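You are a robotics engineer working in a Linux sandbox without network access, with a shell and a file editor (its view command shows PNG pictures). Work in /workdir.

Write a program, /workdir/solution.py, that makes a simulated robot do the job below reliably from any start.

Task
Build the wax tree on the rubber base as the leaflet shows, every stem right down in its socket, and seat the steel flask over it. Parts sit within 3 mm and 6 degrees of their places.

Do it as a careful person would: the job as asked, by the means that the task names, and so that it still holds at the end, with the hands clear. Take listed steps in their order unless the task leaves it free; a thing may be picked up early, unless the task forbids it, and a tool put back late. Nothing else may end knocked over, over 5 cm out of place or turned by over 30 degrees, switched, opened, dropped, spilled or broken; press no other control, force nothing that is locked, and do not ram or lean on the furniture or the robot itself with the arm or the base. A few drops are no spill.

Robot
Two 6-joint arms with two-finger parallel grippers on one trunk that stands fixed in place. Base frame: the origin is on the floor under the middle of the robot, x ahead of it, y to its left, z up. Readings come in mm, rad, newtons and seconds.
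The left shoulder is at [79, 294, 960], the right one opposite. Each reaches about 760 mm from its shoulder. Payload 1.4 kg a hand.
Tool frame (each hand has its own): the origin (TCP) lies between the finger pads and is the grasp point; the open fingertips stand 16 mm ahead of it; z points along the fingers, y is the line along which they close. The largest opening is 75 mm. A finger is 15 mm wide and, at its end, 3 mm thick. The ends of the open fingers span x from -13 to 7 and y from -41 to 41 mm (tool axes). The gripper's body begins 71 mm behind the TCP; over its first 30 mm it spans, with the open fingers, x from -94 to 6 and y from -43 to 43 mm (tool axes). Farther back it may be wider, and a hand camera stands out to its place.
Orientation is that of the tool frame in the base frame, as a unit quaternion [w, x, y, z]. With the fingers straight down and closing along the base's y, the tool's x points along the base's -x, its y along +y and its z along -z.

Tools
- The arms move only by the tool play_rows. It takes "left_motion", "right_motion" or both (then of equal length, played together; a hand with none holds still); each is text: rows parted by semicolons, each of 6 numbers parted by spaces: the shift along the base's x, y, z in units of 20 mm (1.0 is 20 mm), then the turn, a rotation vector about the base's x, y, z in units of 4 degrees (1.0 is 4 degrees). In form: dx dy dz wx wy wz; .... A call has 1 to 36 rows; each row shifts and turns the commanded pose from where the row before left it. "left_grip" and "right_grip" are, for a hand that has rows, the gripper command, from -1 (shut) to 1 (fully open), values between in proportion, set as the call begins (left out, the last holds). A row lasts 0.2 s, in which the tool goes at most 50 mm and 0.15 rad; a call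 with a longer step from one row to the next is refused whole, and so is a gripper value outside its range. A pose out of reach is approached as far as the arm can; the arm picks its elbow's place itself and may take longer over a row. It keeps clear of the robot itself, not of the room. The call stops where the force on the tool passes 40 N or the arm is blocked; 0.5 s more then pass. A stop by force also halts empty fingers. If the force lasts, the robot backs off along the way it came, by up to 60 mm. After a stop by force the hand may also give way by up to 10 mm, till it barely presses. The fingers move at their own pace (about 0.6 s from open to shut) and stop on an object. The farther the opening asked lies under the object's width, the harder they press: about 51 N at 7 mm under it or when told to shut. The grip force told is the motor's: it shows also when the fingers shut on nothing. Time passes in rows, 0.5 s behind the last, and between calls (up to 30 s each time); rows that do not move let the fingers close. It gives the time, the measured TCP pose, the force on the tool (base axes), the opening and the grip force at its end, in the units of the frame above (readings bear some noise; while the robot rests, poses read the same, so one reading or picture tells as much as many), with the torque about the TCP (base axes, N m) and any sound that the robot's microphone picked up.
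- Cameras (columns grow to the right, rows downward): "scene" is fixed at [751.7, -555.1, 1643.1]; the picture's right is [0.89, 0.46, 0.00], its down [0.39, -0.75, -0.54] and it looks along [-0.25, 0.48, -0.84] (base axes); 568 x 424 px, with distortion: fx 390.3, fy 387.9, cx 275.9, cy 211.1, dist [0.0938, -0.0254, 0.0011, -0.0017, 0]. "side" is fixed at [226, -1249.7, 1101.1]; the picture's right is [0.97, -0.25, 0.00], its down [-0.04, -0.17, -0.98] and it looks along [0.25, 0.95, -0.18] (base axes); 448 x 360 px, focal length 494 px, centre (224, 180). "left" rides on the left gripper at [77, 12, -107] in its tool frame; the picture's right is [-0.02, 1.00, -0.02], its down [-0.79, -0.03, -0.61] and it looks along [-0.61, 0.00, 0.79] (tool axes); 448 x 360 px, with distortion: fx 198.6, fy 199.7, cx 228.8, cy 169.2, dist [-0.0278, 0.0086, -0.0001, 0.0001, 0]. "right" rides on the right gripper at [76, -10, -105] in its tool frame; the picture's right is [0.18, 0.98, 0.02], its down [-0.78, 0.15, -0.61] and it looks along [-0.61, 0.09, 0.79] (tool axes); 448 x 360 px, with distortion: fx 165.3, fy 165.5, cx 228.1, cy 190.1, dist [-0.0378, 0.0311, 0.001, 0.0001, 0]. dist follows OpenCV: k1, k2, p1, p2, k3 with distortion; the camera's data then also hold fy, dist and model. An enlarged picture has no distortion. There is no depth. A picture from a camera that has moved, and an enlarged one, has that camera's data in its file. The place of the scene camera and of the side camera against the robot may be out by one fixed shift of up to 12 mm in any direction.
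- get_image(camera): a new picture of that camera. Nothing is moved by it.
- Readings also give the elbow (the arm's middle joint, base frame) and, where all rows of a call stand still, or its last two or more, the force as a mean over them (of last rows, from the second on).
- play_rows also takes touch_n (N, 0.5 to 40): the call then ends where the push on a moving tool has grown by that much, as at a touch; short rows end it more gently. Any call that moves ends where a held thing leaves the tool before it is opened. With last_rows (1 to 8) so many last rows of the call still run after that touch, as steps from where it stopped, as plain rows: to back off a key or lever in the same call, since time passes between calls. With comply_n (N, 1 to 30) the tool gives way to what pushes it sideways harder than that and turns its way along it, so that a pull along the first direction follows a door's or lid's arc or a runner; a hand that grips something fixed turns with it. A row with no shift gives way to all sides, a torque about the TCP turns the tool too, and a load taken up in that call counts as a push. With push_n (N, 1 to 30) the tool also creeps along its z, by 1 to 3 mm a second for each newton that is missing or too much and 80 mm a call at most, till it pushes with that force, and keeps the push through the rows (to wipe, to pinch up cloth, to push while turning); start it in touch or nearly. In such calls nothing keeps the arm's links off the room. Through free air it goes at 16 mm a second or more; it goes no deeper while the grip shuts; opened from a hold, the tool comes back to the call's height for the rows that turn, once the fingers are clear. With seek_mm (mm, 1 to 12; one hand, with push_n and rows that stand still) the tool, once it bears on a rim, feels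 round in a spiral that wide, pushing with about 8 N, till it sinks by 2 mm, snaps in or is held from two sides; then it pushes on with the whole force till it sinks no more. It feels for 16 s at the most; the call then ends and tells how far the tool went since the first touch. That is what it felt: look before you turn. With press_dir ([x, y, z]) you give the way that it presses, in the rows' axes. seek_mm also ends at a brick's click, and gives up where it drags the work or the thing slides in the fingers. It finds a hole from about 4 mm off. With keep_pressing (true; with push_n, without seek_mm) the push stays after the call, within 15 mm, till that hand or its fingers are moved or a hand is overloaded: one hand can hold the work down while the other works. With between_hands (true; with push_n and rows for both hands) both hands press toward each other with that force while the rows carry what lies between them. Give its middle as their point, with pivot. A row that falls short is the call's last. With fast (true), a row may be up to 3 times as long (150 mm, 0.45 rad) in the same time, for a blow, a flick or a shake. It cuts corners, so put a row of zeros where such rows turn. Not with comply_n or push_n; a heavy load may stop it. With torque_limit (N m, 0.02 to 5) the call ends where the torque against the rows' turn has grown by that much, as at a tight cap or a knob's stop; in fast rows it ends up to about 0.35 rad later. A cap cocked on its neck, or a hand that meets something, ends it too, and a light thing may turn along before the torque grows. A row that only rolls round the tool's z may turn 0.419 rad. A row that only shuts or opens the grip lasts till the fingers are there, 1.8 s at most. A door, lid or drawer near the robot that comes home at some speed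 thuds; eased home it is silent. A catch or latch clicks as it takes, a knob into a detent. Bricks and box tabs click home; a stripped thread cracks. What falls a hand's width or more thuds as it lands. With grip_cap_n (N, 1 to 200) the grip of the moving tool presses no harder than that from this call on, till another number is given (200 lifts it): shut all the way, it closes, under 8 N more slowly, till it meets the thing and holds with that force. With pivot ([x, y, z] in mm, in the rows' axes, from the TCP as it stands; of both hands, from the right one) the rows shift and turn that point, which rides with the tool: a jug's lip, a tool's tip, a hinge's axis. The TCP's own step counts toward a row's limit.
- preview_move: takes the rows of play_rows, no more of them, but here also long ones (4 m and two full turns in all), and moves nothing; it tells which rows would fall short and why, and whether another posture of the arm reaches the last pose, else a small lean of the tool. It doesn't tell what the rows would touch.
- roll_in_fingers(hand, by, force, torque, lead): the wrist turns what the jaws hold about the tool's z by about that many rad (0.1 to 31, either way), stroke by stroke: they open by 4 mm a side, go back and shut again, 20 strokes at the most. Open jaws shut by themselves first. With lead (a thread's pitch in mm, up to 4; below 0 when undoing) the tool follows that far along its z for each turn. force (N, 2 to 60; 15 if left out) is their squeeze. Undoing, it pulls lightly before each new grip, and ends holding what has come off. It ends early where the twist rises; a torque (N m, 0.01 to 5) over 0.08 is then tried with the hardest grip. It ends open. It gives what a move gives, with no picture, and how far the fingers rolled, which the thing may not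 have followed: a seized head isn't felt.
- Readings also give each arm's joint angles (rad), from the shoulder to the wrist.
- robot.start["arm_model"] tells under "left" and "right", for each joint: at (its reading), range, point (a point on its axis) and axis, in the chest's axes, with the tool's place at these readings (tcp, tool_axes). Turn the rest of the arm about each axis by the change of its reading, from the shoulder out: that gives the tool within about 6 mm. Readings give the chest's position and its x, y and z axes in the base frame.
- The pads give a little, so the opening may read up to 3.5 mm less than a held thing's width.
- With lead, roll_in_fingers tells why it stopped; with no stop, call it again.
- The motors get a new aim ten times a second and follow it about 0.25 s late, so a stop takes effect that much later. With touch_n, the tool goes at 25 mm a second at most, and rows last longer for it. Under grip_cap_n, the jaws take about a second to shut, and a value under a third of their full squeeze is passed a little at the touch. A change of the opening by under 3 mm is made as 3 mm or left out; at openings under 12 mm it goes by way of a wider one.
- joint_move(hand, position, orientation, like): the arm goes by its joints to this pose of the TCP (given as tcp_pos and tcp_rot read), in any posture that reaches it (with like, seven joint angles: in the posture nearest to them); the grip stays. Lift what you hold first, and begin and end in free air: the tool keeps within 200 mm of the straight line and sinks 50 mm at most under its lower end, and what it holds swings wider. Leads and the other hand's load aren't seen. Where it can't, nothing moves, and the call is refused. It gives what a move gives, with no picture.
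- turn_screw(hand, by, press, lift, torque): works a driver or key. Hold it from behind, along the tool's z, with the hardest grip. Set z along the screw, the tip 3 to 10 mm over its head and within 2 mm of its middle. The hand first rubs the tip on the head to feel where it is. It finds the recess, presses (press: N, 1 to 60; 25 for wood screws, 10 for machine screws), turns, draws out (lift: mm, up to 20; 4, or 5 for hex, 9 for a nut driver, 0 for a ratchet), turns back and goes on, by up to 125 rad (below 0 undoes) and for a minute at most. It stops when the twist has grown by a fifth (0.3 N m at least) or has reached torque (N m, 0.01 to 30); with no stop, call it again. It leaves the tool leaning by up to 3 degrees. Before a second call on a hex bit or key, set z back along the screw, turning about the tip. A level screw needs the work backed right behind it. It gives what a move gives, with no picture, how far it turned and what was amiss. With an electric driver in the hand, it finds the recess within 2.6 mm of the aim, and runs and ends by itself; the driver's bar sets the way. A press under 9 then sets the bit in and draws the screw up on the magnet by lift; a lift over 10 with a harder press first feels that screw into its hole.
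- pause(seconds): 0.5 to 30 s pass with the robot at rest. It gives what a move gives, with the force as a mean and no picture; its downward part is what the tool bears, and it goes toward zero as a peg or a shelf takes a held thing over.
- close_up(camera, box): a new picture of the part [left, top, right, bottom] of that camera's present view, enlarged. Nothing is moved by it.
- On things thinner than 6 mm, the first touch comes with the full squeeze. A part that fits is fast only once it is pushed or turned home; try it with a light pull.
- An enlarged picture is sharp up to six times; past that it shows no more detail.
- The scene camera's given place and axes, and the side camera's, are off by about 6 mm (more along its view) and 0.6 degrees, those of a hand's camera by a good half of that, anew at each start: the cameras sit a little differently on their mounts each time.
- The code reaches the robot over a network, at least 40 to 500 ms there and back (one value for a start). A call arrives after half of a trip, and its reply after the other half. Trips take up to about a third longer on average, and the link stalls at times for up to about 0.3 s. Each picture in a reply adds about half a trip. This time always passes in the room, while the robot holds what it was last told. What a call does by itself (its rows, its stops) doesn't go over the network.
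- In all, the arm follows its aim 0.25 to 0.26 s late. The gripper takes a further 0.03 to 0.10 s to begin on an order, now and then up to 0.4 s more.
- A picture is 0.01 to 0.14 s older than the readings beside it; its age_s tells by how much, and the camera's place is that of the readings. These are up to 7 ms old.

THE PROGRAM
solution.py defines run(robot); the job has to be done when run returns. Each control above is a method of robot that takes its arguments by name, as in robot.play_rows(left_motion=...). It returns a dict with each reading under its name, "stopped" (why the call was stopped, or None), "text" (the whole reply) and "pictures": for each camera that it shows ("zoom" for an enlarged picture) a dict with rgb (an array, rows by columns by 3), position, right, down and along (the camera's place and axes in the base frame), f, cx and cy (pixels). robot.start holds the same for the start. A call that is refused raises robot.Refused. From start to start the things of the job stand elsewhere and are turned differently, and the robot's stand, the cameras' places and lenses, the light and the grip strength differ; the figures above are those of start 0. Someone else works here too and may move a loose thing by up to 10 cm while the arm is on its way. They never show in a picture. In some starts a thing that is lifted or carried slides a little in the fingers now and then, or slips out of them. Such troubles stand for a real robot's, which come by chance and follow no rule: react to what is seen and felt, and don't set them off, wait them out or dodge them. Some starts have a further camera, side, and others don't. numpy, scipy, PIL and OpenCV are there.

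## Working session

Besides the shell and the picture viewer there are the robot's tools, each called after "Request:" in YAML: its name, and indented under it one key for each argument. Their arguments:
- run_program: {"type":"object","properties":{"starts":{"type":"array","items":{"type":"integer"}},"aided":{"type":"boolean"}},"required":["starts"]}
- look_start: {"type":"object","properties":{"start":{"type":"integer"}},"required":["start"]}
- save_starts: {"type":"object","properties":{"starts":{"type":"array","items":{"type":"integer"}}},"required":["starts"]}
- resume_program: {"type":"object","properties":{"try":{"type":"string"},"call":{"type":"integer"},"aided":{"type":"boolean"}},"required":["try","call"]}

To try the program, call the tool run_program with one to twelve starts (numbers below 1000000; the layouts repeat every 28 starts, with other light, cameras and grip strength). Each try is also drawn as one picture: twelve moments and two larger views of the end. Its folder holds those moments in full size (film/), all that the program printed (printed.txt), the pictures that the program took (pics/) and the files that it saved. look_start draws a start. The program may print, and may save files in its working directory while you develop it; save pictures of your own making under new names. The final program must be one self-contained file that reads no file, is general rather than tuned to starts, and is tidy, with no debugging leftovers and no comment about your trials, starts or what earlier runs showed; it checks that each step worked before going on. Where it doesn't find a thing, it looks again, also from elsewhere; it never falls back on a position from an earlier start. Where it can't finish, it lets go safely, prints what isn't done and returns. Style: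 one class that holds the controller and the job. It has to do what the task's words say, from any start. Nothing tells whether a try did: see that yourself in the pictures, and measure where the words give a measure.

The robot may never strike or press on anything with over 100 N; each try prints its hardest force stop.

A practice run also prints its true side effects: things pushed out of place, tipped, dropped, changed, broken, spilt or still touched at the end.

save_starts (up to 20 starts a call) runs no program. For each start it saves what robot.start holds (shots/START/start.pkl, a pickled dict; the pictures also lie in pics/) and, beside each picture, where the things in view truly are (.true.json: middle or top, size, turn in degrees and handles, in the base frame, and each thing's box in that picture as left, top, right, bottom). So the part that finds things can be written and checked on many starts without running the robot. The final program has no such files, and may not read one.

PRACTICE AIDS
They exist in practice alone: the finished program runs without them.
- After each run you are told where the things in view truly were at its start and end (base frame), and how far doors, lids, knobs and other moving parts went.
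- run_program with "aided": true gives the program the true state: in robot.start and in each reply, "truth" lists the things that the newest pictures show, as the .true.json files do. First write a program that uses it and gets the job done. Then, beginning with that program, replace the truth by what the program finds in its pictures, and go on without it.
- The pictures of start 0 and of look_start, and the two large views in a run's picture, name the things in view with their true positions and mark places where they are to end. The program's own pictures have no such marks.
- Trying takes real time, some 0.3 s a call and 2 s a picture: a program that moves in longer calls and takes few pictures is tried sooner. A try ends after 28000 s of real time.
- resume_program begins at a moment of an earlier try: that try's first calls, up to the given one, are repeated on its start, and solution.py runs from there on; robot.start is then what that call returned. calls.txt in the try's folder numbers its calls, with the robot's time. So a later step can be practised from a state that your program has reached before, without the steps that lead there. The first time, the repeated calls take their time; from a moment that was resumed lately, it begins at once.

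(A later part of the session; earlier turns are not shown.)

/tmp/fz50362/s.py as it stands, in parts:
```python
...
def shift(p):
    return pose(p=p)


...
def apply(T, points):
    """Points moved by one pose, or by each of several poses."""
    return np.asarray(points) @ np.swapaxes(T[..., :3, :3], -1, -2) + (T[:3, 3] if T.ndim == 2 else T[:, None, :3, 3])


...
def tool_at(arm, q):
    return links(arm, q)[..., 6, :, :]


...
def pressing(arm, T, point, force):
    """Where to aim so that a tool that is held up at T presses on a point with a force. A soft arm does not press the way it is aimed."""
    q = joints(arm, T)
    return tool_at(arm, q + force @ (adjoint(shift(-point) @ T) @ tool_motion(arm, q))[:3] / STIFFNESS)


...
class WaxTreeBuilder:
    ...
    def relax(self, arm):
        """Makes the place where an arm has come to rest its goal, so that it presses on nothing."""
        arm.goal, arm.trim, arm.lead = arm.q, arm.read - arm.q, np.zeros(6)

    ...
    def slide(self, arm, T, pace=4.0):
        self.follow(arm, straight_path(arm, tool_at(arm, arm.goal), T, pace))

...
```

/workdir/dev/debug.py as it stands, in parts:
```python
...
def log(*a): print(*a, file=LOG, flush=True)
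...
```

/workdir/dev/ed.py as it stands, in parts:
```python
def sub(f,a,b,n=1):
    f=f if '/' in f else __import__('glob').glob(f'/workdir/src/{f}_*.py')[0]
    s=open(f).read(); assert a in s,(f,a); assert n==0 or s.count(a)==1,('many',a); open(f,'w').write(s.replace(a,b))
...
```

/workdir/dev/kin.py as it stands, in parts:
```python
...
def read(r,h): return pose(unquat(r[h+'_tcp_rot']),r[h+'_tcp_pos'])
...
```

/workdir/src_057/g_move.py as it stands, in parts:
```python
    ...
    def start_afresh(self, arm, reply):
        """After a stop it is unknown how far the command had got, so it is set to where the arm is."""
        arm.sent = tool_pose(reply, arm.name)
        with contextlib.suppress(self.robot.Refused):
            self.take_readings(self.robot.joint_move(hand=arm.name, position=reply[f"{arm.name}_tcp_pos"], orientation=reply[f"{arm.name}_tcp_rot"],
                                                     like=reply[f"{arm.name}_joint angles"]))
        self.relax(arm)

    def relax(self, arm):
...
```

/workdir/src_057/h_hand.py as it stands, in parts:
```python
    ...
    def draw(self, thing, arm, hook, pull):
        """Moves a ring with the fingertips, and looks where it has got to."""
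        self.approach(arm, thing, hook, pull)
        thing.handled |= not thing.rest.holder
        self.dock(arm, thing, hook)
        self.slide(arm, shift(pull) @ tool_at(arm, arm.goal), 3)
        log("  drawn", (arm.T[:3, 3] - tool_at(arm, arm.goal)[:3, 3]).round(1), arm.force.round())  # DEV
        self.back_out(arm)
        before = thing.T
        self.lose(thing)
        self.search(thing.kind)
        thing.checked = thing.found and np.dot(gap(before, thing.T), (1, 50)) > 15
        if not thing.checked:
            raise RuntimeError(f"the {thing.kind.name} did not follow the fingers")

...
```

```bash
cd /workdir; cat src/j_job.py; cat rs.sh lg.sh mk.sh
```

```text
    # ------------------------------------------------------------ finding the parts

    def go_home(self, arm):
        if np.any(arm.goal != arm.home) and not self.is_laden(arm):
            if self.route(arm, arm.home, self.body(arm.other)) is None:
                self.arrive(arm, [tool_at(arm, arm.home)], self.bench.T[:3, 3] + HANDY_PLACE, [], Z)
            self.travel(arm, arm.home)

    def stand_back(self):
        for arm in self.arms * 2:
            with contextlib.suppress(RuntimeError):
                self.go_home(arm)

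    def tour(self, thorough):
        """Searches the bench with the hands' cameras from several places; unless thorough, only till all parts are found."""
        for (aside, slant), (arm, side) in itertools.product(((300, 0.3), (50, 0.8)), zip(self.arms, (1, -1))):
            if not arm.load and (thorough or len(self.known()) < len(self.things)):
                ahead = np.mean([HANDY_PLACE] + [self.middle(thing) for thing in self.known()], axis=0)[0]
                with contextlib.suppress(RuntimeError):
                    self.take_post(arm, self.bench.T[:3, 3] + [ahead, side * aside, 0], unit(np.array([-0.25, side * slant, 1])), 330)
                    self.scan(arm.camera)
                    self.go_home(arm)

    def survey(self):
        """Gets to know the arms, the parts and the free room on the bench."""
        self.scan(self.fixed_cameras[0])
        for arm in self.arms:
            if not arm.friction.any():
                self.look_at_fingers(arm.camera, arm)
                self.scan(arm.camera)
                self.set_opening(arm, 20)
                self.look_at_fingers(arm.camera, arm)
                self.measure_friction(arm)
        self.scan(self.fixed_cameras[0])
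        self.tour(True)
        self.surveyed, self.woodwork = True, self.holders()
        log("missing", [thing.kind.name for thing in self.things if not thing.found], "unsure", [thing.kind.name for thing in self.known() if not thing.sure])  # DEV

    def search(self, kind):
        """Looks for a missing part from where the hands are, then with all cameras and from other places."""
        log("SEARCH", kind.name)  # DEV
        for arm in self.arms:
            if self.missing(kind):
                self.scan(arm.camera)
        if self.missing(kind):
            self.stand_back()
        for camera in self.fixed_cameras + [arm.camera for arm in self.arms]:
            if self.missing(kind):
                self.scan(camera)
        if self.missing(kind):
            self.tour(False)
        for thing in self.missing(kind):
            thing.handled, self.mistakes = True, []

    def arms_for(self, thing):
        """The arms in the order in which they suit a close look at a part."""
        return sorted(itertools.filterfalse(self.is_laden, self.arms), key=lambda arm: (bool(arm.load), np.linalg.norm(arm.foot - self.middle(thing))))

    def inspect(self, thing):
        """Takes a close look at a part and at the room round it."""
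        arm = self.arms_for(thing)[0]
        self.go_home(arm.other)
        self.take_post(arm, self.middle(thing), unit(Z + self.random.normal(0, 0.4, 3)), 230 + 130 * (self.failures % 2))
        thing.checked = True
        log("INSPECT", thing.kind.name)  # DEV
        if not self.look(arm.camera, [thing])[0]:
            self.lose(thing)
        self.scan(arm.camera)

    def find_base(self):
        """Finds where the base is and how it is turned."""
        if not self.base.found:
            self.search(BASE)
        for arm in self.arms_for(self.base) * self.base.found:
            tree = self.carried_by(self.base)
            self.go_home(arm.other)
            self.take_post(arm, self.middle(self.base), unit(Z - 0.6 * X * bool(tree)), 230 if tree else 190)
            if tree:
                self.check_turn(self.base)
            seen = self.look(arm.camera, [self.base] + tree) if tree else [self.read_hole(arm.camera)]
            if seen[0]:
                self.base.checked = True
                if self.failures > 4 and not any(seen[1:]):  # the tree has come down
                    for thing in tree:
                        self.lose(thing)
                return
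        self.lose(self.base)
        raise RuntimeError("the base is not to be seen")

    def check_tree(self, things):
        """Looks at parts of the tree from several sides, and notes whether they still sit well.

        One that does not show where nothing hides it is missing.
        """
        sightings, misses = np.zeros((2, len(things)))
        self.unsettle(self.base, 2)
        for arm in [arm for arm in self.arms * 4 if not arm.load][:4]:
            due = list(itertools.compress(things, sightings < 2))
            if due:
                focus = np.mean([self.middle(thing) for thing in due], axis=0)
                self.take_post(arm, focus, unit(Z + self.random.normal(0, 0.5, 3)), 170, None,
                               [nearest_few(self.surface(thing), self.middle(thing) + 30 * Z) for thing in due], self.scenery_round(focus))
                seen = self.look(arm.camera, [*{thing.parent: 0 for thing in things}, *things])[-len(things):]
                sightings += seen
                misses += ~seen & [self.shown(arm.camera, thing) > 0.6 for thing in things]
        for thing, seen, missed in zip(things, sightings, misses):
            thing.checked = True
            log("  tree", thing.kind.name, seen, missed, (self.misfit(thing, thing.seat).all * [1, 1, 1, 57, 57, 57]).round(1))  # DEV
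            if seen:
                thing.seated = self.sits_well(thing, 2 * thing.seated) or bool(self.carried_by(thing))
            elif (missed > 1 or not thing.seated) and not self.carried_by(thing):
                self.lose(thing)

    # ------------------------------------------------------------ the job

    def occupant(self, seat):
        return next((thing for thing in self.things if thing.seat is seat and thing.seated), None)

    def steps(self):
        """The leaflet's steps, each as the seats that it fills."""
        yield [sprue_seat(self.base)]
        sprue = self.occupant(sprue_seat(self.base))
        for tier, kind in enumerate(TIERS):
            yield [hub_seat(sprue, tier)]
            yield ring_seats(self.occupant(hub_seat(sprue, tier)), kind)
        yield [flask_seat(self.base)]

    def open_seats(self):
        """What is left of the first step that is not done."""
        return next(filter(None, ([seat for seat in seats if not self.occupant(seat)] for seats in self.steps())), [])

    def choose_site(self):
        """A place for the base where the hands get at all sides of the tree, or None if they do where it is."""
        spots = np.unique(self.free_spots(self.base, 4) + self.free_spots(self.base, 4, self.small_parts()), axis=0)
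        sites = [self.bench_seat(BASE, spot, yaw * DEG) for spot in spots for yaw in range(0, 90, 15)]
        racked = list(filter(self.is_in_rack, self.known()))
        fetching = {arm: sum(min(self.taking_costs(arm, ring, self.world(ring)).min(), 18) / len(racked) for ring in racked) for arm in self.arms}
        costs = [self.site_cost(make_seat(BASE, self.bench, self.base.T, 0), fetching) - 5] + [self.site_cost(site, fetching) for site in sites]
        log("site", np.round([*fetching.values()]), self.base.T[:2, 3].round(), round(costs[0] + 5), round(min(costs[1:], default=0)), sites and sites[np.argmin(costs[1:])].T[:2, 3])  # DEV
        return ([None] + sites)[np.argmin(costs)]

    def move_base(self, site):
        """Picks up the base, or first a part that lies where the base is to go."""
        for thing in self.small_parts(site):
            spots = [spot for spot in self.free_spots(thing, 30) if np.linalg.norm(spot - site.T[:3, 3]) > 115][:4]
            if spots:
                return self.fetch([self.bench_seat(thing.kind, spot, yaw) for spot in spots for yaw in thing.kind.rests[0].yaws[::3]], [thing])
        self.fetch([site])

    def fetch(self, seats, things=None):
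        """Picks up a part for one of some seats, the hardest seat first."""
        kind = seats[0].kind
        things = things or [thing for thing in self.known() if thing.kind is kind and not thing.seated]
        things = [thing for thing in things if thing.seat in seats] or things
        if not things:
            self.search(kind)
            raise RuntimeError(f"a {kind.name} was missing")
        fitting = [self.seat_costs(seat) for seat in seats]
        ways = [self.ways_to_fit(thing, self.world(thing), self.lift_for(thing), fitting) for thing in things]
        costs = np.minimum([[way[0] for way in row] for row in ways], 1000)
        log("costs", costs.min(1).round(), costs.min(0).round())  # DEV
        i, j = min(zip(*linear_sum_assignment(costs)), key=lambda pair: costs[pair] - 2 * min(50, *map(np.min, fitting[pair[1]].values())))
        thing, (cost, arm, grip) = things[i], ways[i][j]
        if cost < np.inf:
            thing.bound_for = seats[j]
            return self.pick(arm, thing, grip)
        way = (np.inf,)
        if thing.checked and self.is_in_rack(thing):
            way = self.way_to_swivel(thing)
        elif thing.checked and kind in TIERS and abs(self.world(thing)[2, 1]) > 0.9:
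            way = self.way_to_draw(thing)
        if way[0] < np.inf:
            return self.draw(thing, *way[1:])
        if thing.parent is self.bench:
            self.inspect(thing)
        else:
            self.doubted.append(thing)
        raise RuntimeError(f"no hand could take the {kind.name}")

    def deliver(self, arm):
        """Takes what a hand holds a step nearer to its seat: into it, into the other hand or to a better place."""
        kind, seat = arm.load.kind, arm.load.bound_for
        fitting, direct = self.seat_costs(seat), self.vary(self.fitting_costs(arm, seat, held=True)) + RELAY_COST * (arm.tries // 2)
        passing = self.way_to_pass(arm, fitting) if may_pass(arm.load) and direct.min() > PASSING_COST + min(fitting[arm.other].min(), 20) + 4 else (np.inf,)
        relay = self.way_to_relay(arm, fitting) if min(direct.min(), passing[0]) > RELAY_COST else (np.inf,)
        log("  direct", direct.min().round(1), "passing", round(passing[0], 1), "relay", round(relay[0], 1))  # DEV
        if min(direct.min(), passing[0], relay[0]) == np.inf:
            self.put_aside(arm)
        elif relay[0] < min(direct.min(), passing[0]):
            self.set_down(arm, *relay[1:])
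        elif passing[0] < direct.min():
            self.hand_over(arm, *passing[1:])
        elif seat.parent is self.bench:
            self.set_down(arm, seat, kind.twins[direct.argmin()])
        else:
            self.insert(arm, seat, kind.twins[direct.argmin()])

    def recover(self):
        """After a step has failed: gets the hands clear, and finds out what has become of the parts in question."""
        known = self.known()
        for arm in self.arms:
            if arm.way_out is not None:
                arm.trim = arm.free_trim
                self.back_out(arm)
        for arm in self.arms:
            if arm.load and (arm.width < 0.7 or not self.find_in_hand(arm)):
                if arm.width < 0.35 * arm.grip.width:
                    self.lose(arm.load)
                else:
                    self.put_aside(arm)
        while self.doubted:
            thing = self.doubted[-1]
            if thing.found and thing.parent is self.bench:
                self.lose(thing)
                for neighbour in filter(self.is_in_rack, self.known() if self.is_in_rack(thing) else ()):
                    self.unsettle(neighbour, 5)
            elif thing.found and thing.parent in self.things:
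                self.find_base()
                self.check_tree([thing])
            self.doubted.pop()
        for kind in {thing.kind for thing in known if not thing.found}:
            self.search(kind)
        if self.failures % 3 == 0:
            self.stand_back()

    def next_step(self):
        carrier, seats = next((arm for arm in self.arms if arm.load), None), self.open_seats()
        unchecked = [thing for thing in self.things if thing.kind in TIERS and thing.seated and not thing.checked]
        if not self.surveyed:
            self.survey()
        elif not self.base.checked:
            self.find_base()
        elif carrier and (carrier.load.bound_for.parent is self.bench or carrier.load.bound_for in seats):
            self.deliver(carrier)
        elif carrier:
            self.put_aside(carrier)
        elif unchecked and seats[0].kind not in TIERS:
            self.find_base()
            self.check_tree(unchecked)
        elif self.base.seated or self.carried_by(self.base) or not (site := self.choose_site()):
            self.fetch(seats)
        else:
            self.move_base(site)

    def build(self):
        """Works through the leaflet till it is done, or till step after step has brought nothing."""
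        most = idle = 0
        while self.open_seats() and idle < 30:
            self.checkpoint()  # DEV
            try:
                if self.troubled:
                    self.recover()
                self.troubled = False
                self.next_step()
            except (RuntimeError, ValueError, cv2.error, self.robot.Refused) as trouble:
                log(f"TROUBLE [{self.robot.n}]", trouble)  # DEV
                self.troubled, self.failures = str(trouble), self.failures + 1
            done = sum(thing.seated for thing in self.things)
            idle, self.failures = (0, 0) if done > most else (idle + 1, self.failures)
            most = max(most, done)

    def finish(self):
        """Puts down what is still held, takes the hands clear and tells how far the job got."""
        for arm in self.arms * 3:
            with contextlib.suppress(RuntimeError, self.robot.Refused):
                self.back_out(arm)
                if arm.load:
                    self.put_aside(arm)
                self.go_home(arm)
        left = [thing.kind.name for thing in self.things[1:] if not thing.seated]
        print(f"Not done ({self.troubled or 'no headway'}). Not in place: {', '.join(left)}." if left else "The tree is built and the flask is seated.")


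def run(robot):
    builder = WaxTreeBuilder(robot)
    try:
        builder.build()
    finally:
        builder.finish()
#!/bin/sh
# rs.sh RUN CALL [python statements] : solution.py that resumes from a checkpoint
d=$(ls -d runs/*$1 | tail -1)
python3 - "$d" "$2" "${3:-b.build()}" > dev/xr.py <<'PY'
import sys,base64
print(f"def main(b):\n    load_state(b,base64.b64decode(STATE)); b.robot.n={sys.argv[2]}\n    {sys.argv[3]}")
print('STATE=',base64.b64encode(open(f'{sys.argv[1]}/ck/{sys.argv[2]}.pkl','rb').read()))
import pickle,zlib,numpy as np
st=pickle.load(open(sys.argv[1]+'/tape.pkl','rb'))[0]
for p in st['pictures'].values(): p['rgb']=np.zeros_like(p['rgb'])
print('START=pickle.loads(zlib.decompress(base64.b64decode(',base64.b64encode(zlib.compress(pickle.dumps(st))),')))')
PY
./mk.sh xr
#!/bin/sh
# lg.sh RUN [from to] : log without measurement lines (or with, in a call range)
d=$(ls -d runs/*$1 | tail -1)
if [ -z "$2" ]; then grep -v '^    ' $d/log.txt; else awk -v a=$2 -v b=$3 'match($0,/\[[0-9]+\]/){n=substr($0,RSTART+1,RLENGTH-2)+0} n>=a&&n<=b' $d/log.txt; fi | sed 's/  */ /g; s/\[ /[/g; s/\.\([] ]\)/\1/g' | cut -c1-170
#!/bin/sh
cat src/[a-y]_*.py dev/debug.py dev/$1.py > solution.py && python3 -m py_compile solution.py
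```

```bash
cd /workdir; ./lg.sh 057_start152 520 700 | grep -v "^ \[" | head -90; ls runs/*057_start152/ck | sort -n | tail -30 | tr '\n' ' '
```

```text
 fit [522] [-0.2 -0.1 2.3] [0.2 -1 0.7] F [-2 -1 2] lag [1 -0.1 -0.2]
 fit [525] [-0.2 0 -0.1] [0 1 -0.2] F [-3 -1 2] lag [-0.5 -0.2 -1.7]
 fit [530] [0.4 -0.1 0.1] [-0.5 -6.2 -0.6] F [2 1 -0] lag [1.9 -1.6 1.3]
 ck [530]
costs [1000] [1000]
INSPECT signet ring
 bearings left 1 1
TROUBLE [535] no hand could take the signet ring
 ck [535]
costs [1000] [1000]
DRAW signet ring [788 116 747] left 0.0 [-1 -0.1 0 2.8 -3.1 17.7] pitch 28 [-72 19 0]
 turn 3.06 23 3.23 1.36
 dock [543] 0 [-0 -7.6 -37.2] [-0 2 -1] F [1 0 1]
 dock [546] 9 [-2.7 -5.5 -0.2] [0 -1 -0] F [-3 1 1]
 dock [549] 9 [0 -4.1 0.2] [1 -0 -0] F [-1 0 1]
 dock [552] 0 [3.6 -2.2 -5.6] [-0 0 -0] F [-2 -0 1]
 drawn [6.5 4.1 -0.7] [3 -2 -1]
SEARCH signet ring
 bearings left 1 1
TROUBLE [558] the signet ring did not follow the fingers
 ck [558]
costs [1000] [1000]
INSPECT signet ring
 bearings left 1 1
TROUBLE [563] no hand could take the signet ring
 ck [563]
costs [1000] [1000]
DRAW signet ring [789 116 748] left 0.0 [-1 -0.1 0 2.8 -3.1 17.7] pitch 28 [-65 37 0]
 turn 2.94 0 2.94 1.31
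 dock [574] 0 [-3.4 -3.4 -34.4] [0 0 0] F [-2 0 1]
 dock [577] 9 [0.9 -6.2 -0 ] [0 0 -1] F [-4 1 1]
 dock [580] 9 [1.1 -2.9 -0.5] [0 0 -0] F [-5 2 0]
 dock [583] 0 [1.7 -3.2 -1.2] [0 0 -0] F [-4 2 1]
 drawn [-0.1 1.1 -0.7] [2 -1 -2]
SEARCH signet ring
 bearings left 1 1
 bearings right 2 2
 bearings scene 5 5
TROUBLE [615] the signet ring did not follow the fingers
 ck [615]
costs [1000] [1000]
INSPECT signet ring
 bearings left 1 1
TROUBLE [620] no hand could take the signet ring
 ck [620]
costs [1000] [1000]
DRAW signet ring [788 114 748] left 0.0 [1 0.1 -0.3 2.8 3.2 17.7] pitch 30 [-65 37 0]
 turn 3.74 0 3.74 1.53
 dock [627] 0 [-5.7 5.6 -35.6] [-0 -1 -0] F [-6 2 3]
 dock [630] 9 [-11.3 4 -3.4] [0 -1 -0] F [-4 1 1]
 dock [633] 9 [-5.9 1.6 -2 ] [-0 -0 0] F [-1 0 1]
 dock [636] 9 [-1.5 10.9 -2.7] [-13 0 -1] F [-0 0 1]
 dock [639] 9 [3.9 -9.9 -2.2] [12 0 1] F [-3 2 1]
 dock [642] 9 [-2.7 10.4 -4.5] [-14 0 -2] F [-4 1 3]
 dock [645] 9 [3.7 -9.9 -2.6] [14 -0 2] F [1 1 0]
TROUBLE [645] the left arm does not reach that far
 ck [645]
costs [1000] [1000]
INSPECT signet ring
 bearings left 3 3
TROUBLE [657] no hand could take the signet ring
 ck [657]
costs [1000] [1000]
DRAW signet ring [801 114 745] left 0.0 [-1 -0 0.2 2.6 -1.2 25.7] pitch 28 [-75 0 0]
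 turn 3.84 0 3.84 1.71
 dock [664] 0 [-9.4 -0.4 -30.4] [0 -0 1] F [-4 -1 1]
 dock [667] 9 [1.8 -1.1 -2.5] [-0 0 0] F [-2 0 1]
 dock [670] 9 [1.6 -3.1 -0.3] [0 0 -0] F [-3 0 1]
 dock [673] 0 [1.7 -5.1 -0.7] [0 0 -0] F [-6 0 2]
 drawn [1.5 1.5 -2.1] [3 -1 -1]
SEARCH signet ring
 bearings left 1 1
 bearings right 3 3
TROUBLE [693] the signet ring did not follow the fingers
 ck [693]
costs [1000] [1000]
INSPECT signet ring
 bearings left 1 1
TROUBLE [699] no hand could take the signet ring
 ck [699]
costs [1000] [1000]
DRAW signet ring [793 110 747] left 0.0 [-1 -0 0.2 2.6 -1.2 25.7] pitch 27 [-65 37 0]
 turn 3.65 0 3.65 1.58
315.pkl 333.pkl 380.pkl 398.pkl 416.pkl 440.pkl 460.pkl 473.pkl 489.pkl 506.pkl 530.pkl 535.pkl 558.pkl 563.pkl 615.pkl 620.pkl 645.pkl 657.pkl 693.pkl 699.pkl 744.pkl 752.pkl 787.pkl 799.pkl 837.pkl 845.pkl 891.pkl 927.pkl 940.pkl 975.pkl 
```

```bash
cd /workdir; cat src/b_kinds.py
```

```text
# ---------------------------------------------------------------- the parts (mm)

SOCKETS = [turn(k * 90 * DEG * Z) @ shift([15.11, 0, 13.64]) @ turn(35 * DEG * Y) for k in range(4)]
SOCKET_DEPTH = 7.5
HUB_HEIGHT = 34.0
BASE_HEIGHT = 22.0
SPRUE_LENGTH = 121.0
SPRUE_DEPTH = 16.0
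RACK_HEIGHT = 17.0
DISH_HEIGHT = 6.2
FALL_HEIGHT = 7.0  # about how high over the bench a part that has fallen may lie
FINGER = np.array([(-71, -94, 26), (-56, -96, 26), (-52, -58.3, 25.5), (-25, -34.8, 13.7), (-10.2, -22.7, 7.7),
                   (14, -4.5, 3.2), (16, -2, 2.7)])  # at each z: the least x and the thickness


def pinches(places, width, spots, cost=0.0, rough=False, opening=19.0, hover=0.0, press=0.0, angles=range(0, 360, 10)):
    """Grips that close along the y of each place, coming from some angles round it with the fingers wider by opening.

    spots lists where on the pads (x, z) the place may lie, and at what cost. A rough grip is good for fetching a thing
    but not for fitting it. The fingers are lined up by hover over the grip, then lowered and pressed on the bench by press.
    """
    return [Record(T=place @ turn(angle * DEG * Y) @ shift([-x, 0, -z]), width=width, opening=opening, cost=cost + extra, rough=rough, hover=hover, press=press)
            for place in places for angle in angles for x, z, extra in spots]


def wall(radius, height, angles=(0,)):
    """Places on a round wall, facing in and out."""
    return [turn(angle * DEG * Z) @ shift([0, radius, height]) @ turn(flip * Z) for angle in angles for flip in (0, np.pi)]


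def rest(T=np.eye(4), holder=0.0, wobble=0.3, rise=0.3):
    """A way to lie on the bench, or to stand in a holder of some height, give or take some degrees and mm."""
    return Record(T=T, holder=holder, wobble=wobble, doubt=spread((15, 15, rise), (wobble, wobble, 12), T))


def falls(shape, twins):
    """The ways in which a part may come to lie when it is dropped, on the bench or on something low."""
    corners, downs = shape.points[shape.faces], []
    points = shape.points - np.average(corners.sum(1) / 4, axis=0, weights=np.linalg.det(corners))
    for down in sorted(ConvexHull(points).equations[:, :3], key=lambda down: (points @ down).max()):
        tipped = unit(down + 0.15 * unit(np.cross(down, shape.normals[::3] + 0.01)))
        if (points @ tipped.T).max(0).min() > (points @ down).max() - 0.02 and all((twins[:, :3, :3] @ other @ down).max() < 0.95 for other in downs):
            downs.append(down)
            yield rest(pose(Rotation.align_vectors([-Z], [down])[0].as_matrix(), (FALL_HEIGHT + (shape.points @ down).max()) * Z), wobble=8, rise=8)


def table(grips):
    return Record(**{key: np.array([vars(grip)[key] for grip in grips]) for key in vars(grips[0])})


def define(name, colour, solids, grips, rests, spacing, folds, squeeze, catch, length=0.0, play=None, rolls=(), flips=()):
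    """A kind of part, with the ways to grip it and the ways in which it may lie on the bench.

    folds is its symmetry about z, flips are its other symmetries, and squeeze is the grip (N) that suits it. Its tip lies
    by length under its origin, and finds its way into a seat from as far off as catch. There it can still move by play.
    """
    shape, twins = mesh(*solids), np.array([flip @ turn(2 * np.pi * k / folds * Z) for flip in (pose(), *flips) for k in range(folds)])
    kind = Record(name=name, colour=colour, shape=shape, studs=studs(shape, spacing), twins=twins, rests=rests, falls=[*falls(shape, twins), *rolls],
                  squeeze=squeeze, catch=catch, play=play, tip=-length * Z, stem=6.5 - length if length else -np.inf, grips=table(grips))
    for way in kind.rests + kind.falls:
        half = 180 / (folds if abs(way.T[2, 2]) > 0.95 else 1)
        way.yaws = (np.arange(half, 3 * half, 15) % (2 * half) - half) * DEG
        hidden = np.array([-np.inf, -np.inf, way.holder - way.T[2, 3] if way.holder else -np.inf])
        way.seen = Record(colour=colour, stem=kind.stem, shape=mesh(*[(np.maximum(points, hidden + 0.01 * points * Z), faces) for points, faces in solids]))
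    return kind


def on_pad(points):
    """How far inside the edge of the pads some points of the tool's frame lie."""
    x, _, z = np.transpose(points)
    return np.min([7 - x, 0.8 * (x - np.interp(z, *FINGER.T[:2])), 16 - z, z + 10], axis=0)


def define_ring(name, colour, radius, width, rounding, head=(), head_width=0.0):
    """A ring pattern: its middle is the origin, its stem points down z, and y goes through its hole."""
    length = radius + 13
    corners = [(radius - rounding, 1), (8.65 + rounding, 1), (8.65 + rounding, -1), (radius - rounding, -1)]
    profile = [(r + rounding * np.cos(angle), side * (width / 2 - rounding) + rounding * np.sin(angle))
               for k, (r, side) in enumerate(corners) for angle in (k + np.arange(4) / 3) * 90 * DEG]
    solids = [lathe(profile, 32, turn(90 * DEG * X), hollow=True), *head,
              lathe([(1.17, -length), (1.47, 0.3 - length), (1.47, 1 - radius)], 12)]
    grips = pinches([pose()], width, [(5, 14, 0), (10, 11, 0.2), (2.5, 13, 0.1), (0, 15, 0.3), (4, 18, 0.8), (-4, 18, 1.2), (3, 21, 1.8)])
    if head:  # a head that is caught by the pads' edge is shot out like a pip
        depths = [on_pad(apply(inverse(grip.T), head[0][0])) for grip in grips]
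        grips = ([grip for grip, depth in zip(grips, depths) if depth.max() < -2]
                 + [Record(**vars(grip) | {"width": head_width}) for grip, depth in zip(grips, depths) if depth.mean() > 3.3])
    for angle, side in itertools.product([*range(-30, 46, 15)] + [-90] * (not head), (90, -90)):
        place = turn(angle * DEG * Y) @ shift((radius + 7) / 2 * X) @ turn(side * DEG * Z)
        grips += pinches([place], radius - 7, [(-1, 14, 0.3), (2, 13.8, 0), (5, 14.5, 0.3), (7.8, 13.6, 2)], 1 + 4 * (angle > 30), True, 10.5, hover=9)
    stem = shift((4.5 - length) * Z)
    for grip in pinches([stem @ turn(angle * DEG * Y) @ turn(90 * DEG * Z) for angle in (-12, 0, 12)], 3, [(-1, 14.5, 0), (2.5, 14.5, 0), (6, 14.8, 0)],
                        0, True, 12, hover=9, press=1.5):
        grip.T = shift(-np.clip(3.5 + on_pad(apply(inverse(grip.T), solids[0][0])).max(), 0, 2.5) * Z) @ grip.T  # keeps the pads off the ring
        grips.append(grip)
    grips += pinches([stem @ turn(angle * DEG * Z) for angle in range(0, 180, 20)], 3, [(1.5, 11, 0)], 1, True, 12, angles=range(0, 360, 15))
    lean = max(head_width - width, 0) / 4 / radius
    rests = [rest(shift((width / 2 + radius * lean) * Z) @ turn((90 * DEG - lean) * X), wobble=1.5),
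             rest(shift((length + 7) * Z), RACK_HEIGHT, 2, 1.5)]
    if head:
        rests.append(rest(shift(head[-1][0][:, 2].max() * Z) @ turn(np.pi * X)))
    rolls = [rest(shift((radius + FALL_HEIGHT) * Z) @ turn(angle * DEG * Y), wobble=10, rise=8) for angle in range(65, 181, 23)]
    return define(name, colour, solids, grips, rests, spacing=3, folds=2, squeeze=20, catch=1.0, length=length, rolls=rolls)


SIGNET = define_ring("signet ring", "green", 11.45, 6.1, 0.9, head_width=10.8, head=[
    lathe([(6.45, 10.27), (6.95, 10.77), (6.95, 12.95), (6.45, 13.45)], 20, oval=0.777)])
BAND = define_ring("wide band", "blue", 10.93, 7.9, 0.7)
SOLITAIRE = define_ring("solitaire", "purple", 10.35, 3.95, 0.6, head_width=6.7, head=[
    lathe([(2.95, 10.3), (3.35, 10.7), (3.35, 11.9)], 12),
    *[lathe([(0.65, 11.4), (0.65, 14.6)], 6, turn(k * 60 * DEG * Z) @ shift(2.6 * X)) for k in range(6)]])
HUB = define("hub", "red",
             [lathe([(8.05, 0), (8.05, HUB_HEIGHT), (6.0, HUB_HEIGHT), (5.15, 33.15), (5.15, 0)], 4, hollow=True),
              *[lathe([(3.57, -11), (3.57, 0), (2.45, 0), (1.6, -0.85), (1.6, -8)], 16, T) for T in SOCKETS]],
             pinches([shift(29.5 * Z)], 16.1, [(1, 9, 0), (1, 13, 1.5)])
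             + pinches([shift(30.5 * Z) @ turn(a * DEG * Z) for a in range(0, 90, 15)], 22, [(2, 14, 0)], 3, True, hover=9, angles=np.arange(0, 360, 1.5))
             + pinches([shift(17 * Z) @ turn(a * DEG * X) for a in (90, -90)], HUB_HEIGHT, [(0, 11, 0)], 8, True)  # the last three suit a fallen hub
             + pinches([shift(11.6 * Z)], 36, [(0, 8, 0)], 6, True)
             + pinches([turn(45 * DEG * Z) @ shift([x, 0, 12.3]) for x in (-10, 10)], 28, [(0, 8, 0)], 4, True),
             [rest()],
             spacing=3.5, folds=4, squeeze=8, catch=1.3, play=spread(0.15, (0.5, 0.5, 1.5)),
             rolls=[rest(shift(22 * Z) @ turn(tilt * DEG * Y) @ turn(roll * DEG * Z) @ shift(-15 * Z), wobble=12, rise=8)
                    for tilt, roll in ((30, 45), (60, 0), (65, 45), (85, 0), (125, 45), (145, 0))])
SPRUE = define("sprue", "red", [lathe([(4.15, 0), (4.95, 0.8), (4.95, SPRUE_LENGTH - 1.45), (3.5, SPRUE_LENGTH)], 4)],
               [grip for z, cost in ((70, 0), (90, 0.3), (110, 0.8))
                for grip in pinches([shift(z * Z)], 9.9, [(-2, 3, 0), (1, 12, 1.5)], cost)] + pinches([shift(55 * Z)], 9.9, [(1, 13, 0)], 20, True),
               [rest(shift(4.95 * Z) @ turn(90 * DEG * X) @ shift(-60 * Z)), rest(shift(8 * Z), 28, 1, 1.5)],
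               spacing=5, folds=4, squeeze=20, catch=0.9, play=spread((0.2, 0.2, 0.4), 1.2))
BASE = define("base", "black",
              [lathe([(56, 0.8), (56, 20), (53, 20), (50.5, 17.3), (50.5, DISH_HEIGHT), (22, DISH_HEIGHT), (13, BASE_HEIGHT)], 64),
               lathe([(5.05, BASE_HEIGHT - 1), (5.05, BASE_HEIGHT + 0.02)], 4)],
              pinches(wall(53.2, 16.5, range(0, 90, 15)), 5.5, [(1, 9, 0)]), [rest()],
              spacing=7, folds=4, squeeze=200, catch=5)
FLASK = define("flask", "steel", [lathe([(50, 0), (50, 150), (48, 150), (48, 0)], 64, hollow=True)],
               pinches(wall(49, 140), 2, [(-1, 5, 0)]) + pinches(wall(47.7, 142), 4, [(2, 2, 5)]) + pinches(wall(47, 148), 6, [(1.5, -2, 0)], rough=True, angles=range(0, 360, 4)), [rest()],
               spacing=10, folds=24, squeeze=200, catch=2, flips=[shift(150 * Z) @ turn(np.pi * X)])
TIERS = (SIGNET, BAND, SOLITAIRE)
BULKY = (BASE, FLASK)
PARTS = (BASE, FLASK, SPRUE) + 3 * (HUB,) + 4 * TIERS


def make_seat(kind, parent, T, depth, clear=0.0):
    """A part's place on another. It goes in by depth, and is clear of the tree when lifted by clear."""
    return Record(kind=kind, parent=parent, T=T, depth=depth, clear=max(clear, depth))


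@functools.cache
def sprue_seat(base):
    return make_seat(SPRUE, base, shift((BASE_HEIGHT - SPRUE_DEPTH) * Z), SPRUE_DEPTH)


@functools.cache
def hub_seat(sprue, tier):
    height = SPRUE_DEPTH + tier * HUB_HEIGHT
    return make_seat(HUB, sprue, shift(height * Z), SPRUE_LENGTH - height)


@functools.cache
def ring_seats(hub, kind):
    return [make_seat(kind, hub, T @ shift(-kind.tip - SOCKET_DEPTH * Z), SOCKET_DEPTH) for T in SOCKETS]


@functools.cache
def flask_seat(base):
    return make_seat(FLASK, base, shift(DISH_HEIGHT * Z), 14, 132)


def cheapest(kind, grips, costs):
    """The best of a kind's grips in a table of costs by twin and grip."""
    twin, k = np.unravel_index(costs.argmin(), costs.shape)
    return Record(**{key: column[k] for key, column in vars(grips).items()} | {"T": kind.twins[twin] @ grips.T[k]})


@functools.lru_cache
def fingers(width, margin=0):
    """The two fingers at an opening, in the tool's frame, with a margin round the pads."""
    hollows = (4.8, 4.8, 2.5, 1.3, 0, 0, 0)
    return mesh(*[loft([[(x, side * (width / 2 + y), z) for x, y in ((7 + margin, inner), (7 + margin, outer), (least, outer), (least, inner))]
                        for (z, least, outer), inner in zip(FINGER + margin * np.array([1, -0.7, 0.3]), hollows)]) for side in (1, -1)])


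@functools.lru_cache
def holder(height):
    """The wood round a part that stands in a holder."""
    return mesh(cuboid((-21, -21, 0), (21, 21, height)))
```

```bash
cd /workdir; cat > /tmp/e1.py <<'EOF'
exec(open('/workdir/dev/ed.py').read())
sub('h','''        """Moves a ring with the fingertips, and looks where it has got to."""''','''        """Moves a ring with the fingertips, bearing down on it harder after each failure, and looks where it has got to."""''')
sub('h','''        self.slide(arm, shift(pull) @ tool_at(arm, arm.goal), 3)
''','''        start, force = tool_at(arm, arm.goal), -0.2 * hook.press * min(self.failures, 5) * Z
        for T in (start, shift(pull) @ start):
            self.slide(arm, pressing(arm, T, apply(T, 16 * Z), force), 3)
            log("  pressed", (arm.T[:3, 3] - T[:3, 3]).round(1), arm.force.round())  # DEV
''')
EOF
python3 /tmp/e1.py; cat dev/ed.py; ./rs.sh 057_start152 535; grep -n "MAXFAIL" -B3 -A8 dev/debug.py | head -60; ls -d runs/*057_start152
```

```text
def sub(f,a,b,n=1):
    f=f if '/' in f else __import__('glob').glob(f'/workdir/src/{f}_*.py')[0]
    s=open(f).read(); assert a in s,(f,a); assert n==0 or s.count(a)==1,('many',a); open(f,'w').write(s.replace(a,b))
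def cut(f,a,z,b):
    f=f if '/' in f else __import__('glob').glob(f'/workdir/src/{f}_*.py')[0]
    s=open(f).read(); i=s.index(a); j=s.index(z,i+1) if z else len(s); open(f,'w').write(s[:i]+b+s[j:])
3-import pickle, time, traceback, os
4-np.set_printoptions(precision=2, suppress=True, linewidth=220)
5-SAVE = False; VIEW = []
6:MAXFAIL = 16
7-import io, zlib, base64
8-def shared():
9-    S = {}
10-    for k in set(PARTS):
11-        S[k.name] = k
12-        for i, r in enumerate(k.rests+k.falls): S[k.name, i] = r
13-    return S
14-def seat_table(things):
--
59-        s.film = {}; s.meas = []; s.arr = []; s.cases = []; super().__init__(robot)
60-    def checkpoint(s):
61-        os.makedirs('ck', exist_ok=True); open(f'ck/{s.robot.n}.pkl', 'wb').write(dump_state(s)); log(f'  ck [{s.robot.n}]')
62:        if s.failures > MAXFAIL: raise KeyError('gave up')
63-    def note_fit(s, arm, thing, seat):
64-        m = s.misfit(thing, seat).all; log(f'  fit [{s.robot.n}]', m[:3].round(1), (m[3:]/DEG).round(1), 'F', np.round(s.reply[arm.name+'_ft_force']), 'lag', difference(tool_at(arm, arm.goal), arm.T)[:3].round(1))
65-    def note_arrival(s, arm, start): s.pending = (arm, start)
66-    def observe(s, arm, *things, **k):
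67-        r = super().observe(arm, *things, **k)
68-        if getattr(s, 'pending', None):
69-            a, st = s.pending; s.pending = None; s.arr.append(dict(n=s.robot.n, arm=a.name, start=st, goal=a.goal, trim=a.trim, lead=a.lead, read=a.read, q=a.q, err=a.errors.copy(), J=a.motion[:, :6]))
70-        return r
runs/057_start152
```

```bash
cd /workdir; cat > /tmp/e1.py <<'EOF'
exec(open('/workdir/dev/ed.py').read())
sub('h','''        log("  drawn", (arm.T[:3, 3] - tool_at(arm, arm.goal)[:3, 3]).round(1), arm.force.round())  # DEV
''','''        self.relax(arm)
''')
EOF
python3 /tmp/e1.py; ./rs.sh 057_start152 535 "b.open_seats0=b.open_seats; Dbg.open_seats=lambda s: [x for x in WaxTreeBuilder.open_seats(s) if x.kind is SIGNET] * (s.failures<9); del b.open_seats0; b.build()"; tail -25 dev/debug.py
```

```text
        ok = super().track(view, thing); s.quiet = False; s.report(view, thing, thing.kind, ok); return ok
    def measure(s, view, frame, kind, *a, **k):
        ok = super().measure(view, frame, kind, *a, **k)
        if getattr(s, 'quiet', 0): s.tries += 1
        else: s.tries = 1; s.report(view, frame, kind, ok)
        return ok
    def report(s, view, frame, kind, ok):
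        f = s.last_fit; name = getattr(kind, 'name', 'fingers')[:6]; view = view if hasattr(view, 'n') else VIEW[0]
        if ok: s.meas.append((view.n, view.camera.name, name, f.T, f.info, {a.name: a.read for a in s.arms}, frame.parent is s.bench, s.world(frame), getattr(frame, 'name', '')))
        t = f'{name} '+(f'q{f.quality:.2f} n{f.support} s{f.stem.sum()}/{len(f.stem)} m{f.twist@np.linalg.solve(s.last_doubt, f.twist):.0f}' if f else '-')+('*'*(s.tries-1) if ok else ' NO')
        log(f'      [{view.n}] {view.camera.name} {t}', np.r_[f.twist[:3], f.twist[3:]/DEG].round(1) if f else ''); s.keep(view, t)
    def identify(s, view, kind, places):
        ok = super().identify(view, kind, places); f = s.last_fit
        log(f'    [{view.n}] identify', view.camera.name, kind.name, places[0].round(), f and round(f.quality, 2), ok)
        if not hasattr(view, 'fits'): s.keep(view, f'?{kind.name[:6]} {f and round(f.quality, 2)}')
        return ok
def run(robot):
    tap = Tap(robot); t0 = time.time(); b = Dbg(tap)
    try: main(b)
    except Exception: log(traceback.format_exc()); print(traceback.format_exc().strip().split('\n')[-1])
    finally:
        if 'truth' in robot.start:
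            for c in ('left', 'right', 'scene'): tap.get_image(camera=c)
        print('seated', sum(t.seated for t in b.things[1:]), f'calls {tap.n} time {time.time()-t0:.0f} wait {tap.wait:.0f} peak {__import__("resource").getrusage(0).ru_maxrss//1024} MB')
        pickle.dump(b.film, open('film.pkl', 'wb')); pickle.dump(b.cases, open('cases.pkl', 'wb')); pickle.dump(b.arr, open('arr.pkl', 'wb')); pickle.dump(b.meas, open('meas.pkl', 'wb')); pickle.dump((tap.start, tap.tape), open('tape.pkl', 'wb'))
```

Request:
resume_program:
  try: "057_start152"
  call: 535

```text
start 152: the program ran to its end; ended at 1150 s after 192 calls; force stops 0; side effects: none; picture: runs/058_start152/film.png
truly, at the start (base frame, mm): rubber sprue base middle [565.0, -42.0, 757.0], turned 80.0 degrees; square wax sprue middle [718.0, 2.0, 815.0], turned -155.0 degrees; wax sprue hub middle [727.0, -134.0, 763.0], turned 170.0 degrees; signet ring pattern middle [800.0, 102.0, 750.0], turned -25.0 degrees; signet ring pattern middle [639.0, 59.0, 750.0], turned 124.0 degrees; signet ring pattern middle [471.0, 10.0, 765.0], turned -34.0 degrees; signet ring pattern middle [600.0, 338.0, 750.0], turned -162.0 degrees; wax sprue hub middle [783.0, -251.0, 763.0], turned -42.0 degrees; wide band pattern middle [445.0, 214.0, 771.0], turned -110.0 degrees; wide band pattern middle [457.0, 171.0, 771.0], turned 73.0 degrees; wide band pattern middle [495.0, 228.0, 771.0], turned -42.0 degrees; wide band pattern middle [519.0, 143.0, 771.0], turned 10.0 degrees; wax sprue hub middle [596.0, -200.0, 763.0], turned 16.0 degrees; solitaire pattern middle [469.0, 129.0, 771.0], turned -51.0 degrees; solitaire pattern middle [507.0, 186.0, 771.0], turned -108.0 degrees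; solitaire pattern middle [481.0, 87.0, 771.0], turned 150.0 degrees
truly, at the end (base frame, mm): rubber sprue base middle [511.0, -66.0, 757.0], turned 101.0 degrees; square wax sprue middle [511.0, -66.0, 813.0], turned -170.0 degrees; wax sprue hub middle [727.0, -134.0, 763.0], turned 170.0 degrees; signet ring pattern middle [803.0, 101.0, 750.0], turned -24.0 degrees; signet ring pattern middle [516.0, -88.0, 790.0], turned -80.0 degrees; signet ring pattern middle [508.0, -43.0, 790.0], turned 100.0 degrees; signet ring pattern middle [489.0, -70.0, 790.0], turned 10.0 degrees; wax sprue hub middle [783.0, -251.0, 763.0], turned -42.0 degrees; wide band pattern middle [445.0, 214.0, 771.0], turned -110.0 degrees; wide band pattern middle [457.0, 171.0, 771.0], turned 73.0 degrees; wide band pattern middle [495.0, 228.0, 771.0], turned -42.0 degrees; wide band pattern middle [519.0, 143.0, 771.0], turned 10.0 degrees; wax sprue hub middle [512.0, -66.0, 785.0], turned 10.0 degrees; solitaire pattern middle [469.0, 129.0, 771.0], turned -51.0 degrees; solitaire pattern middle [507.0, 186.0, 771.0], turned -108.0 degrees; solitaire pattern middle [481.0, 87.0, 771.0], turned 150.0 degrees
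seated 5 calls 727 time 244 wait 203 peak 252 MB
```

```bash
cd /workdir; ./lg.sh 058_start152 | grep -v "^ \[" | grep -v "bearings\|ck \[\|costs\|INSPECT" | head -70; cat dev/film.py
```

```text
DRAW signet ring [788 116 747] left 0.0 [-1 -0.1 0 2.8 -3.1 17.7] pitch 28 [-72 19 0]
 turn 2.95 0 2.95 1.36
 pressed [-3.6 1.3 -11.1] [2 0 1]
 pressed [-3.5 5.1 -9.2] [3 -0 -1]
SEARCH signet ring
TROUBLE [559] the signet ring did not follow the fingers
TROUBLE [571] no hand could take the signet ring
DRAW signet ring [788 116 747] left 0.0 [-1 -0 0.2 2.8 -3.2 17.7] pitch 27 [-72 19 0]
 turn 3.75 0 3.75 1.47
TROUBLE [590] the left hand does not get round the signet ring
TROUBLE [598] no hand could take the signet ring
DRAW signet ring [798 109 744] left 0.0 [-1 -0.1 0 2.6 -1.1 25.6] pitch 29 [-65 37 0]
 turn 3.41 0 3.41 1.76
 pressed [-3.4 1.3 -9.4] [-4 2 3]
 pressed [-7.8 0.8 -13.1] [3 -1 -1]
SEARCH signet ring
TROUBLE [625] the signet ring did not follow the fingers
TROUBLE [631] no hand could take the signet ring
DRAW signet ring [797 111 746] left 0.0 [1 0.1 -0.3 2.6 1.2 25.7] pitch 30 [-72 19 0]
 turn 3.67 0 3.67 1.46
 pressed [-1.4 -0 -4.3] [-4 1 4]
 pressed [-5.6 5.2 -14.4] [2 -1 0]
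SEARCH signet ring
TROUBLE [669] the signet ring did not follow the fingers
TROUBLE [681] no hand could take the signet ring
DRAW signet ring [797 109 746] left 0.0 [1 0.1 -0.3 2.6 1.2 25.7] pitch 31 [-65 37 0]
 turn 3.56 0 3.56 1.49
 pressed [-4.4 -1.5 -10.3] [-3 1 4]
 pressed [-9.6 -2.1 -14.6] [3 -1 -0]
SEARCH signet ring
TROUBLE [718] the signet ring did not follow the fingers
TROUBLE [727] no hand could take the signet ring
import sys,pickle,cv2,numpy as np,glob
sys.path.insert(0,'/workdir/dev')
# film.py RUN cols scale a-b c d-e
d=sorted(glob.glob(f'/workdir/runs/*{sys.argv[1]}'))[-1]; F=pickle.load(open(d+'/film.pkl','rb')); cols=int(sys.argv[2]); k=float(sys.argv[3]); sel=[]
for a in sys.argv[4:]:
    r=[int(x) for x in a.split('-')]; sel+=[n for n in sorted(F) if r[0]<=n<=r[-1]]
W,H=int(448*k),int(360*k); out=np.zeros((H*((len(sel)+cols-1)//cols),W*cols,3),np.uint8)
for i,n in enumerate(sel):
    im=cv2.imdecode(np.frombuffer(F[n][1],np.uint8),1); s=min(W/im.shape[1],H/im.shape[0]); im=cv2.resize(im,None,fx=s,fy=s,interpolation=cv2.INTER_AREA if s<1 else cv2.INTER_CUBIC)[:H,:W].copy()
    t=f'{n} {F[n][0]}'; m=int(W/7)
    for j in range(0,len(t),m):
        for c,w in(((0,0,0),2),((255,255,255),1)): cv2.putText(im,t[j:j+m],(2,11+12*(j//m)),0,.38,c,w,cv2.LINE_AA)
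    out[i//cols*H:i//cols*H+im.shape[0],i%cols*W:i%cols*W+im.shape[1]]=im
cv2.imwrite('/workdir/v/a.png',out); print(d,len(sel))
```

```bash
cd /workdir; ./lg.sh 058_start152 536 560 | head -40; python3 dev/film.py 058_start152 3 0.9 548-552 | tail -1
```

```text
 [542] left signet q0.93 n205 s22/22 m6 [6.3 1.1 3.9 0.2 -0.9 0 ]
 [543] right signet q0.89 n82 s6/6 m1 [3.3 -4 0.7 -0.5 -0.2 -0.3]
 [543] right finger q0.89 n45 s0/0 m3 [1.8 -0.5 -3.1 1.5 0.8 -1.7]
 dock [543] 0 [0.7 -6.8 -36.5] [0 1 -0] F [-0 -0 2]
 [545] left signet q0.87 n184 s28/28 m26 [8.1 4.2 -0.4 0.5 0 -0.1]
 [546] right signet q0.93 n37 s5/5 m0 [0.5 -0.1 -0.8 -0 0.1 -0 ]
 [546] right finger q0.42 n97 s0/0 m4 NO [3.6 0.5 -5.2 -1.1 -1.5 1.7]
 dock [546] 9 [-4.6 -7.3 2.9] [-0 0 -0] F [-4 2 2]
 [548] left signet q0.80 n193 s31/31 m15 [5.5 -2 1.5 0.4 0.3 -0.3]
 [549] right signet q0.90 n73 s6/6 m0 [0.5 -0.1 -0.9 -0 -0.1 -0 ]
 [549] right finger q0.46 n93 s0/0 m5 NO [6.2 0 -4.6 -1 -1.2 1 ]
 dock [549] 9 [-0.2 -3.9 0.6] [0 -0 -0] F [-5 1 1]
 [551] left signet q0.83 n145 s30/30 m12 [5.2 -1.1 1.8 0.3 0.2 -0.2]
 [552] right signet q0.84 n38 s3/3 m0 [0.4 -0.1 -0.7 -0 0 -0 ]
 [552] right finger q0.53 n97 s0/0 m9 NO [8.1 2.5 -8 -1 0.2 1.1]
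 dock [552] 0 [-0.7 -0.5 0.2] [-0 0 -0] F [1 -1 0]
 pressed [-3.6 1.3 -11.1] [2 0 1]
 pressed [-3.5 5.1 -9.2] [3 -0 -1]
SEARCH signet ring
 [556] left flask q0.99 n281 s0/0 m6 [-8.8 0.5 -8.3 -0.2 1.3 -0.5]
 bearings left 1 1
 [559] left finger q0.94 n224 s28/28 m1 [-0.3 -1 -0.3 -0.6 -0 -0.5]
 [559] identify left signet ring [783 113 747] 0.94 True
TROUBLE [559] the signet ring did not follow the fingers
 ck [559]
costs [1000] [1000]
INSPECT signet ring
/workdir/runs/058_start152 4
```

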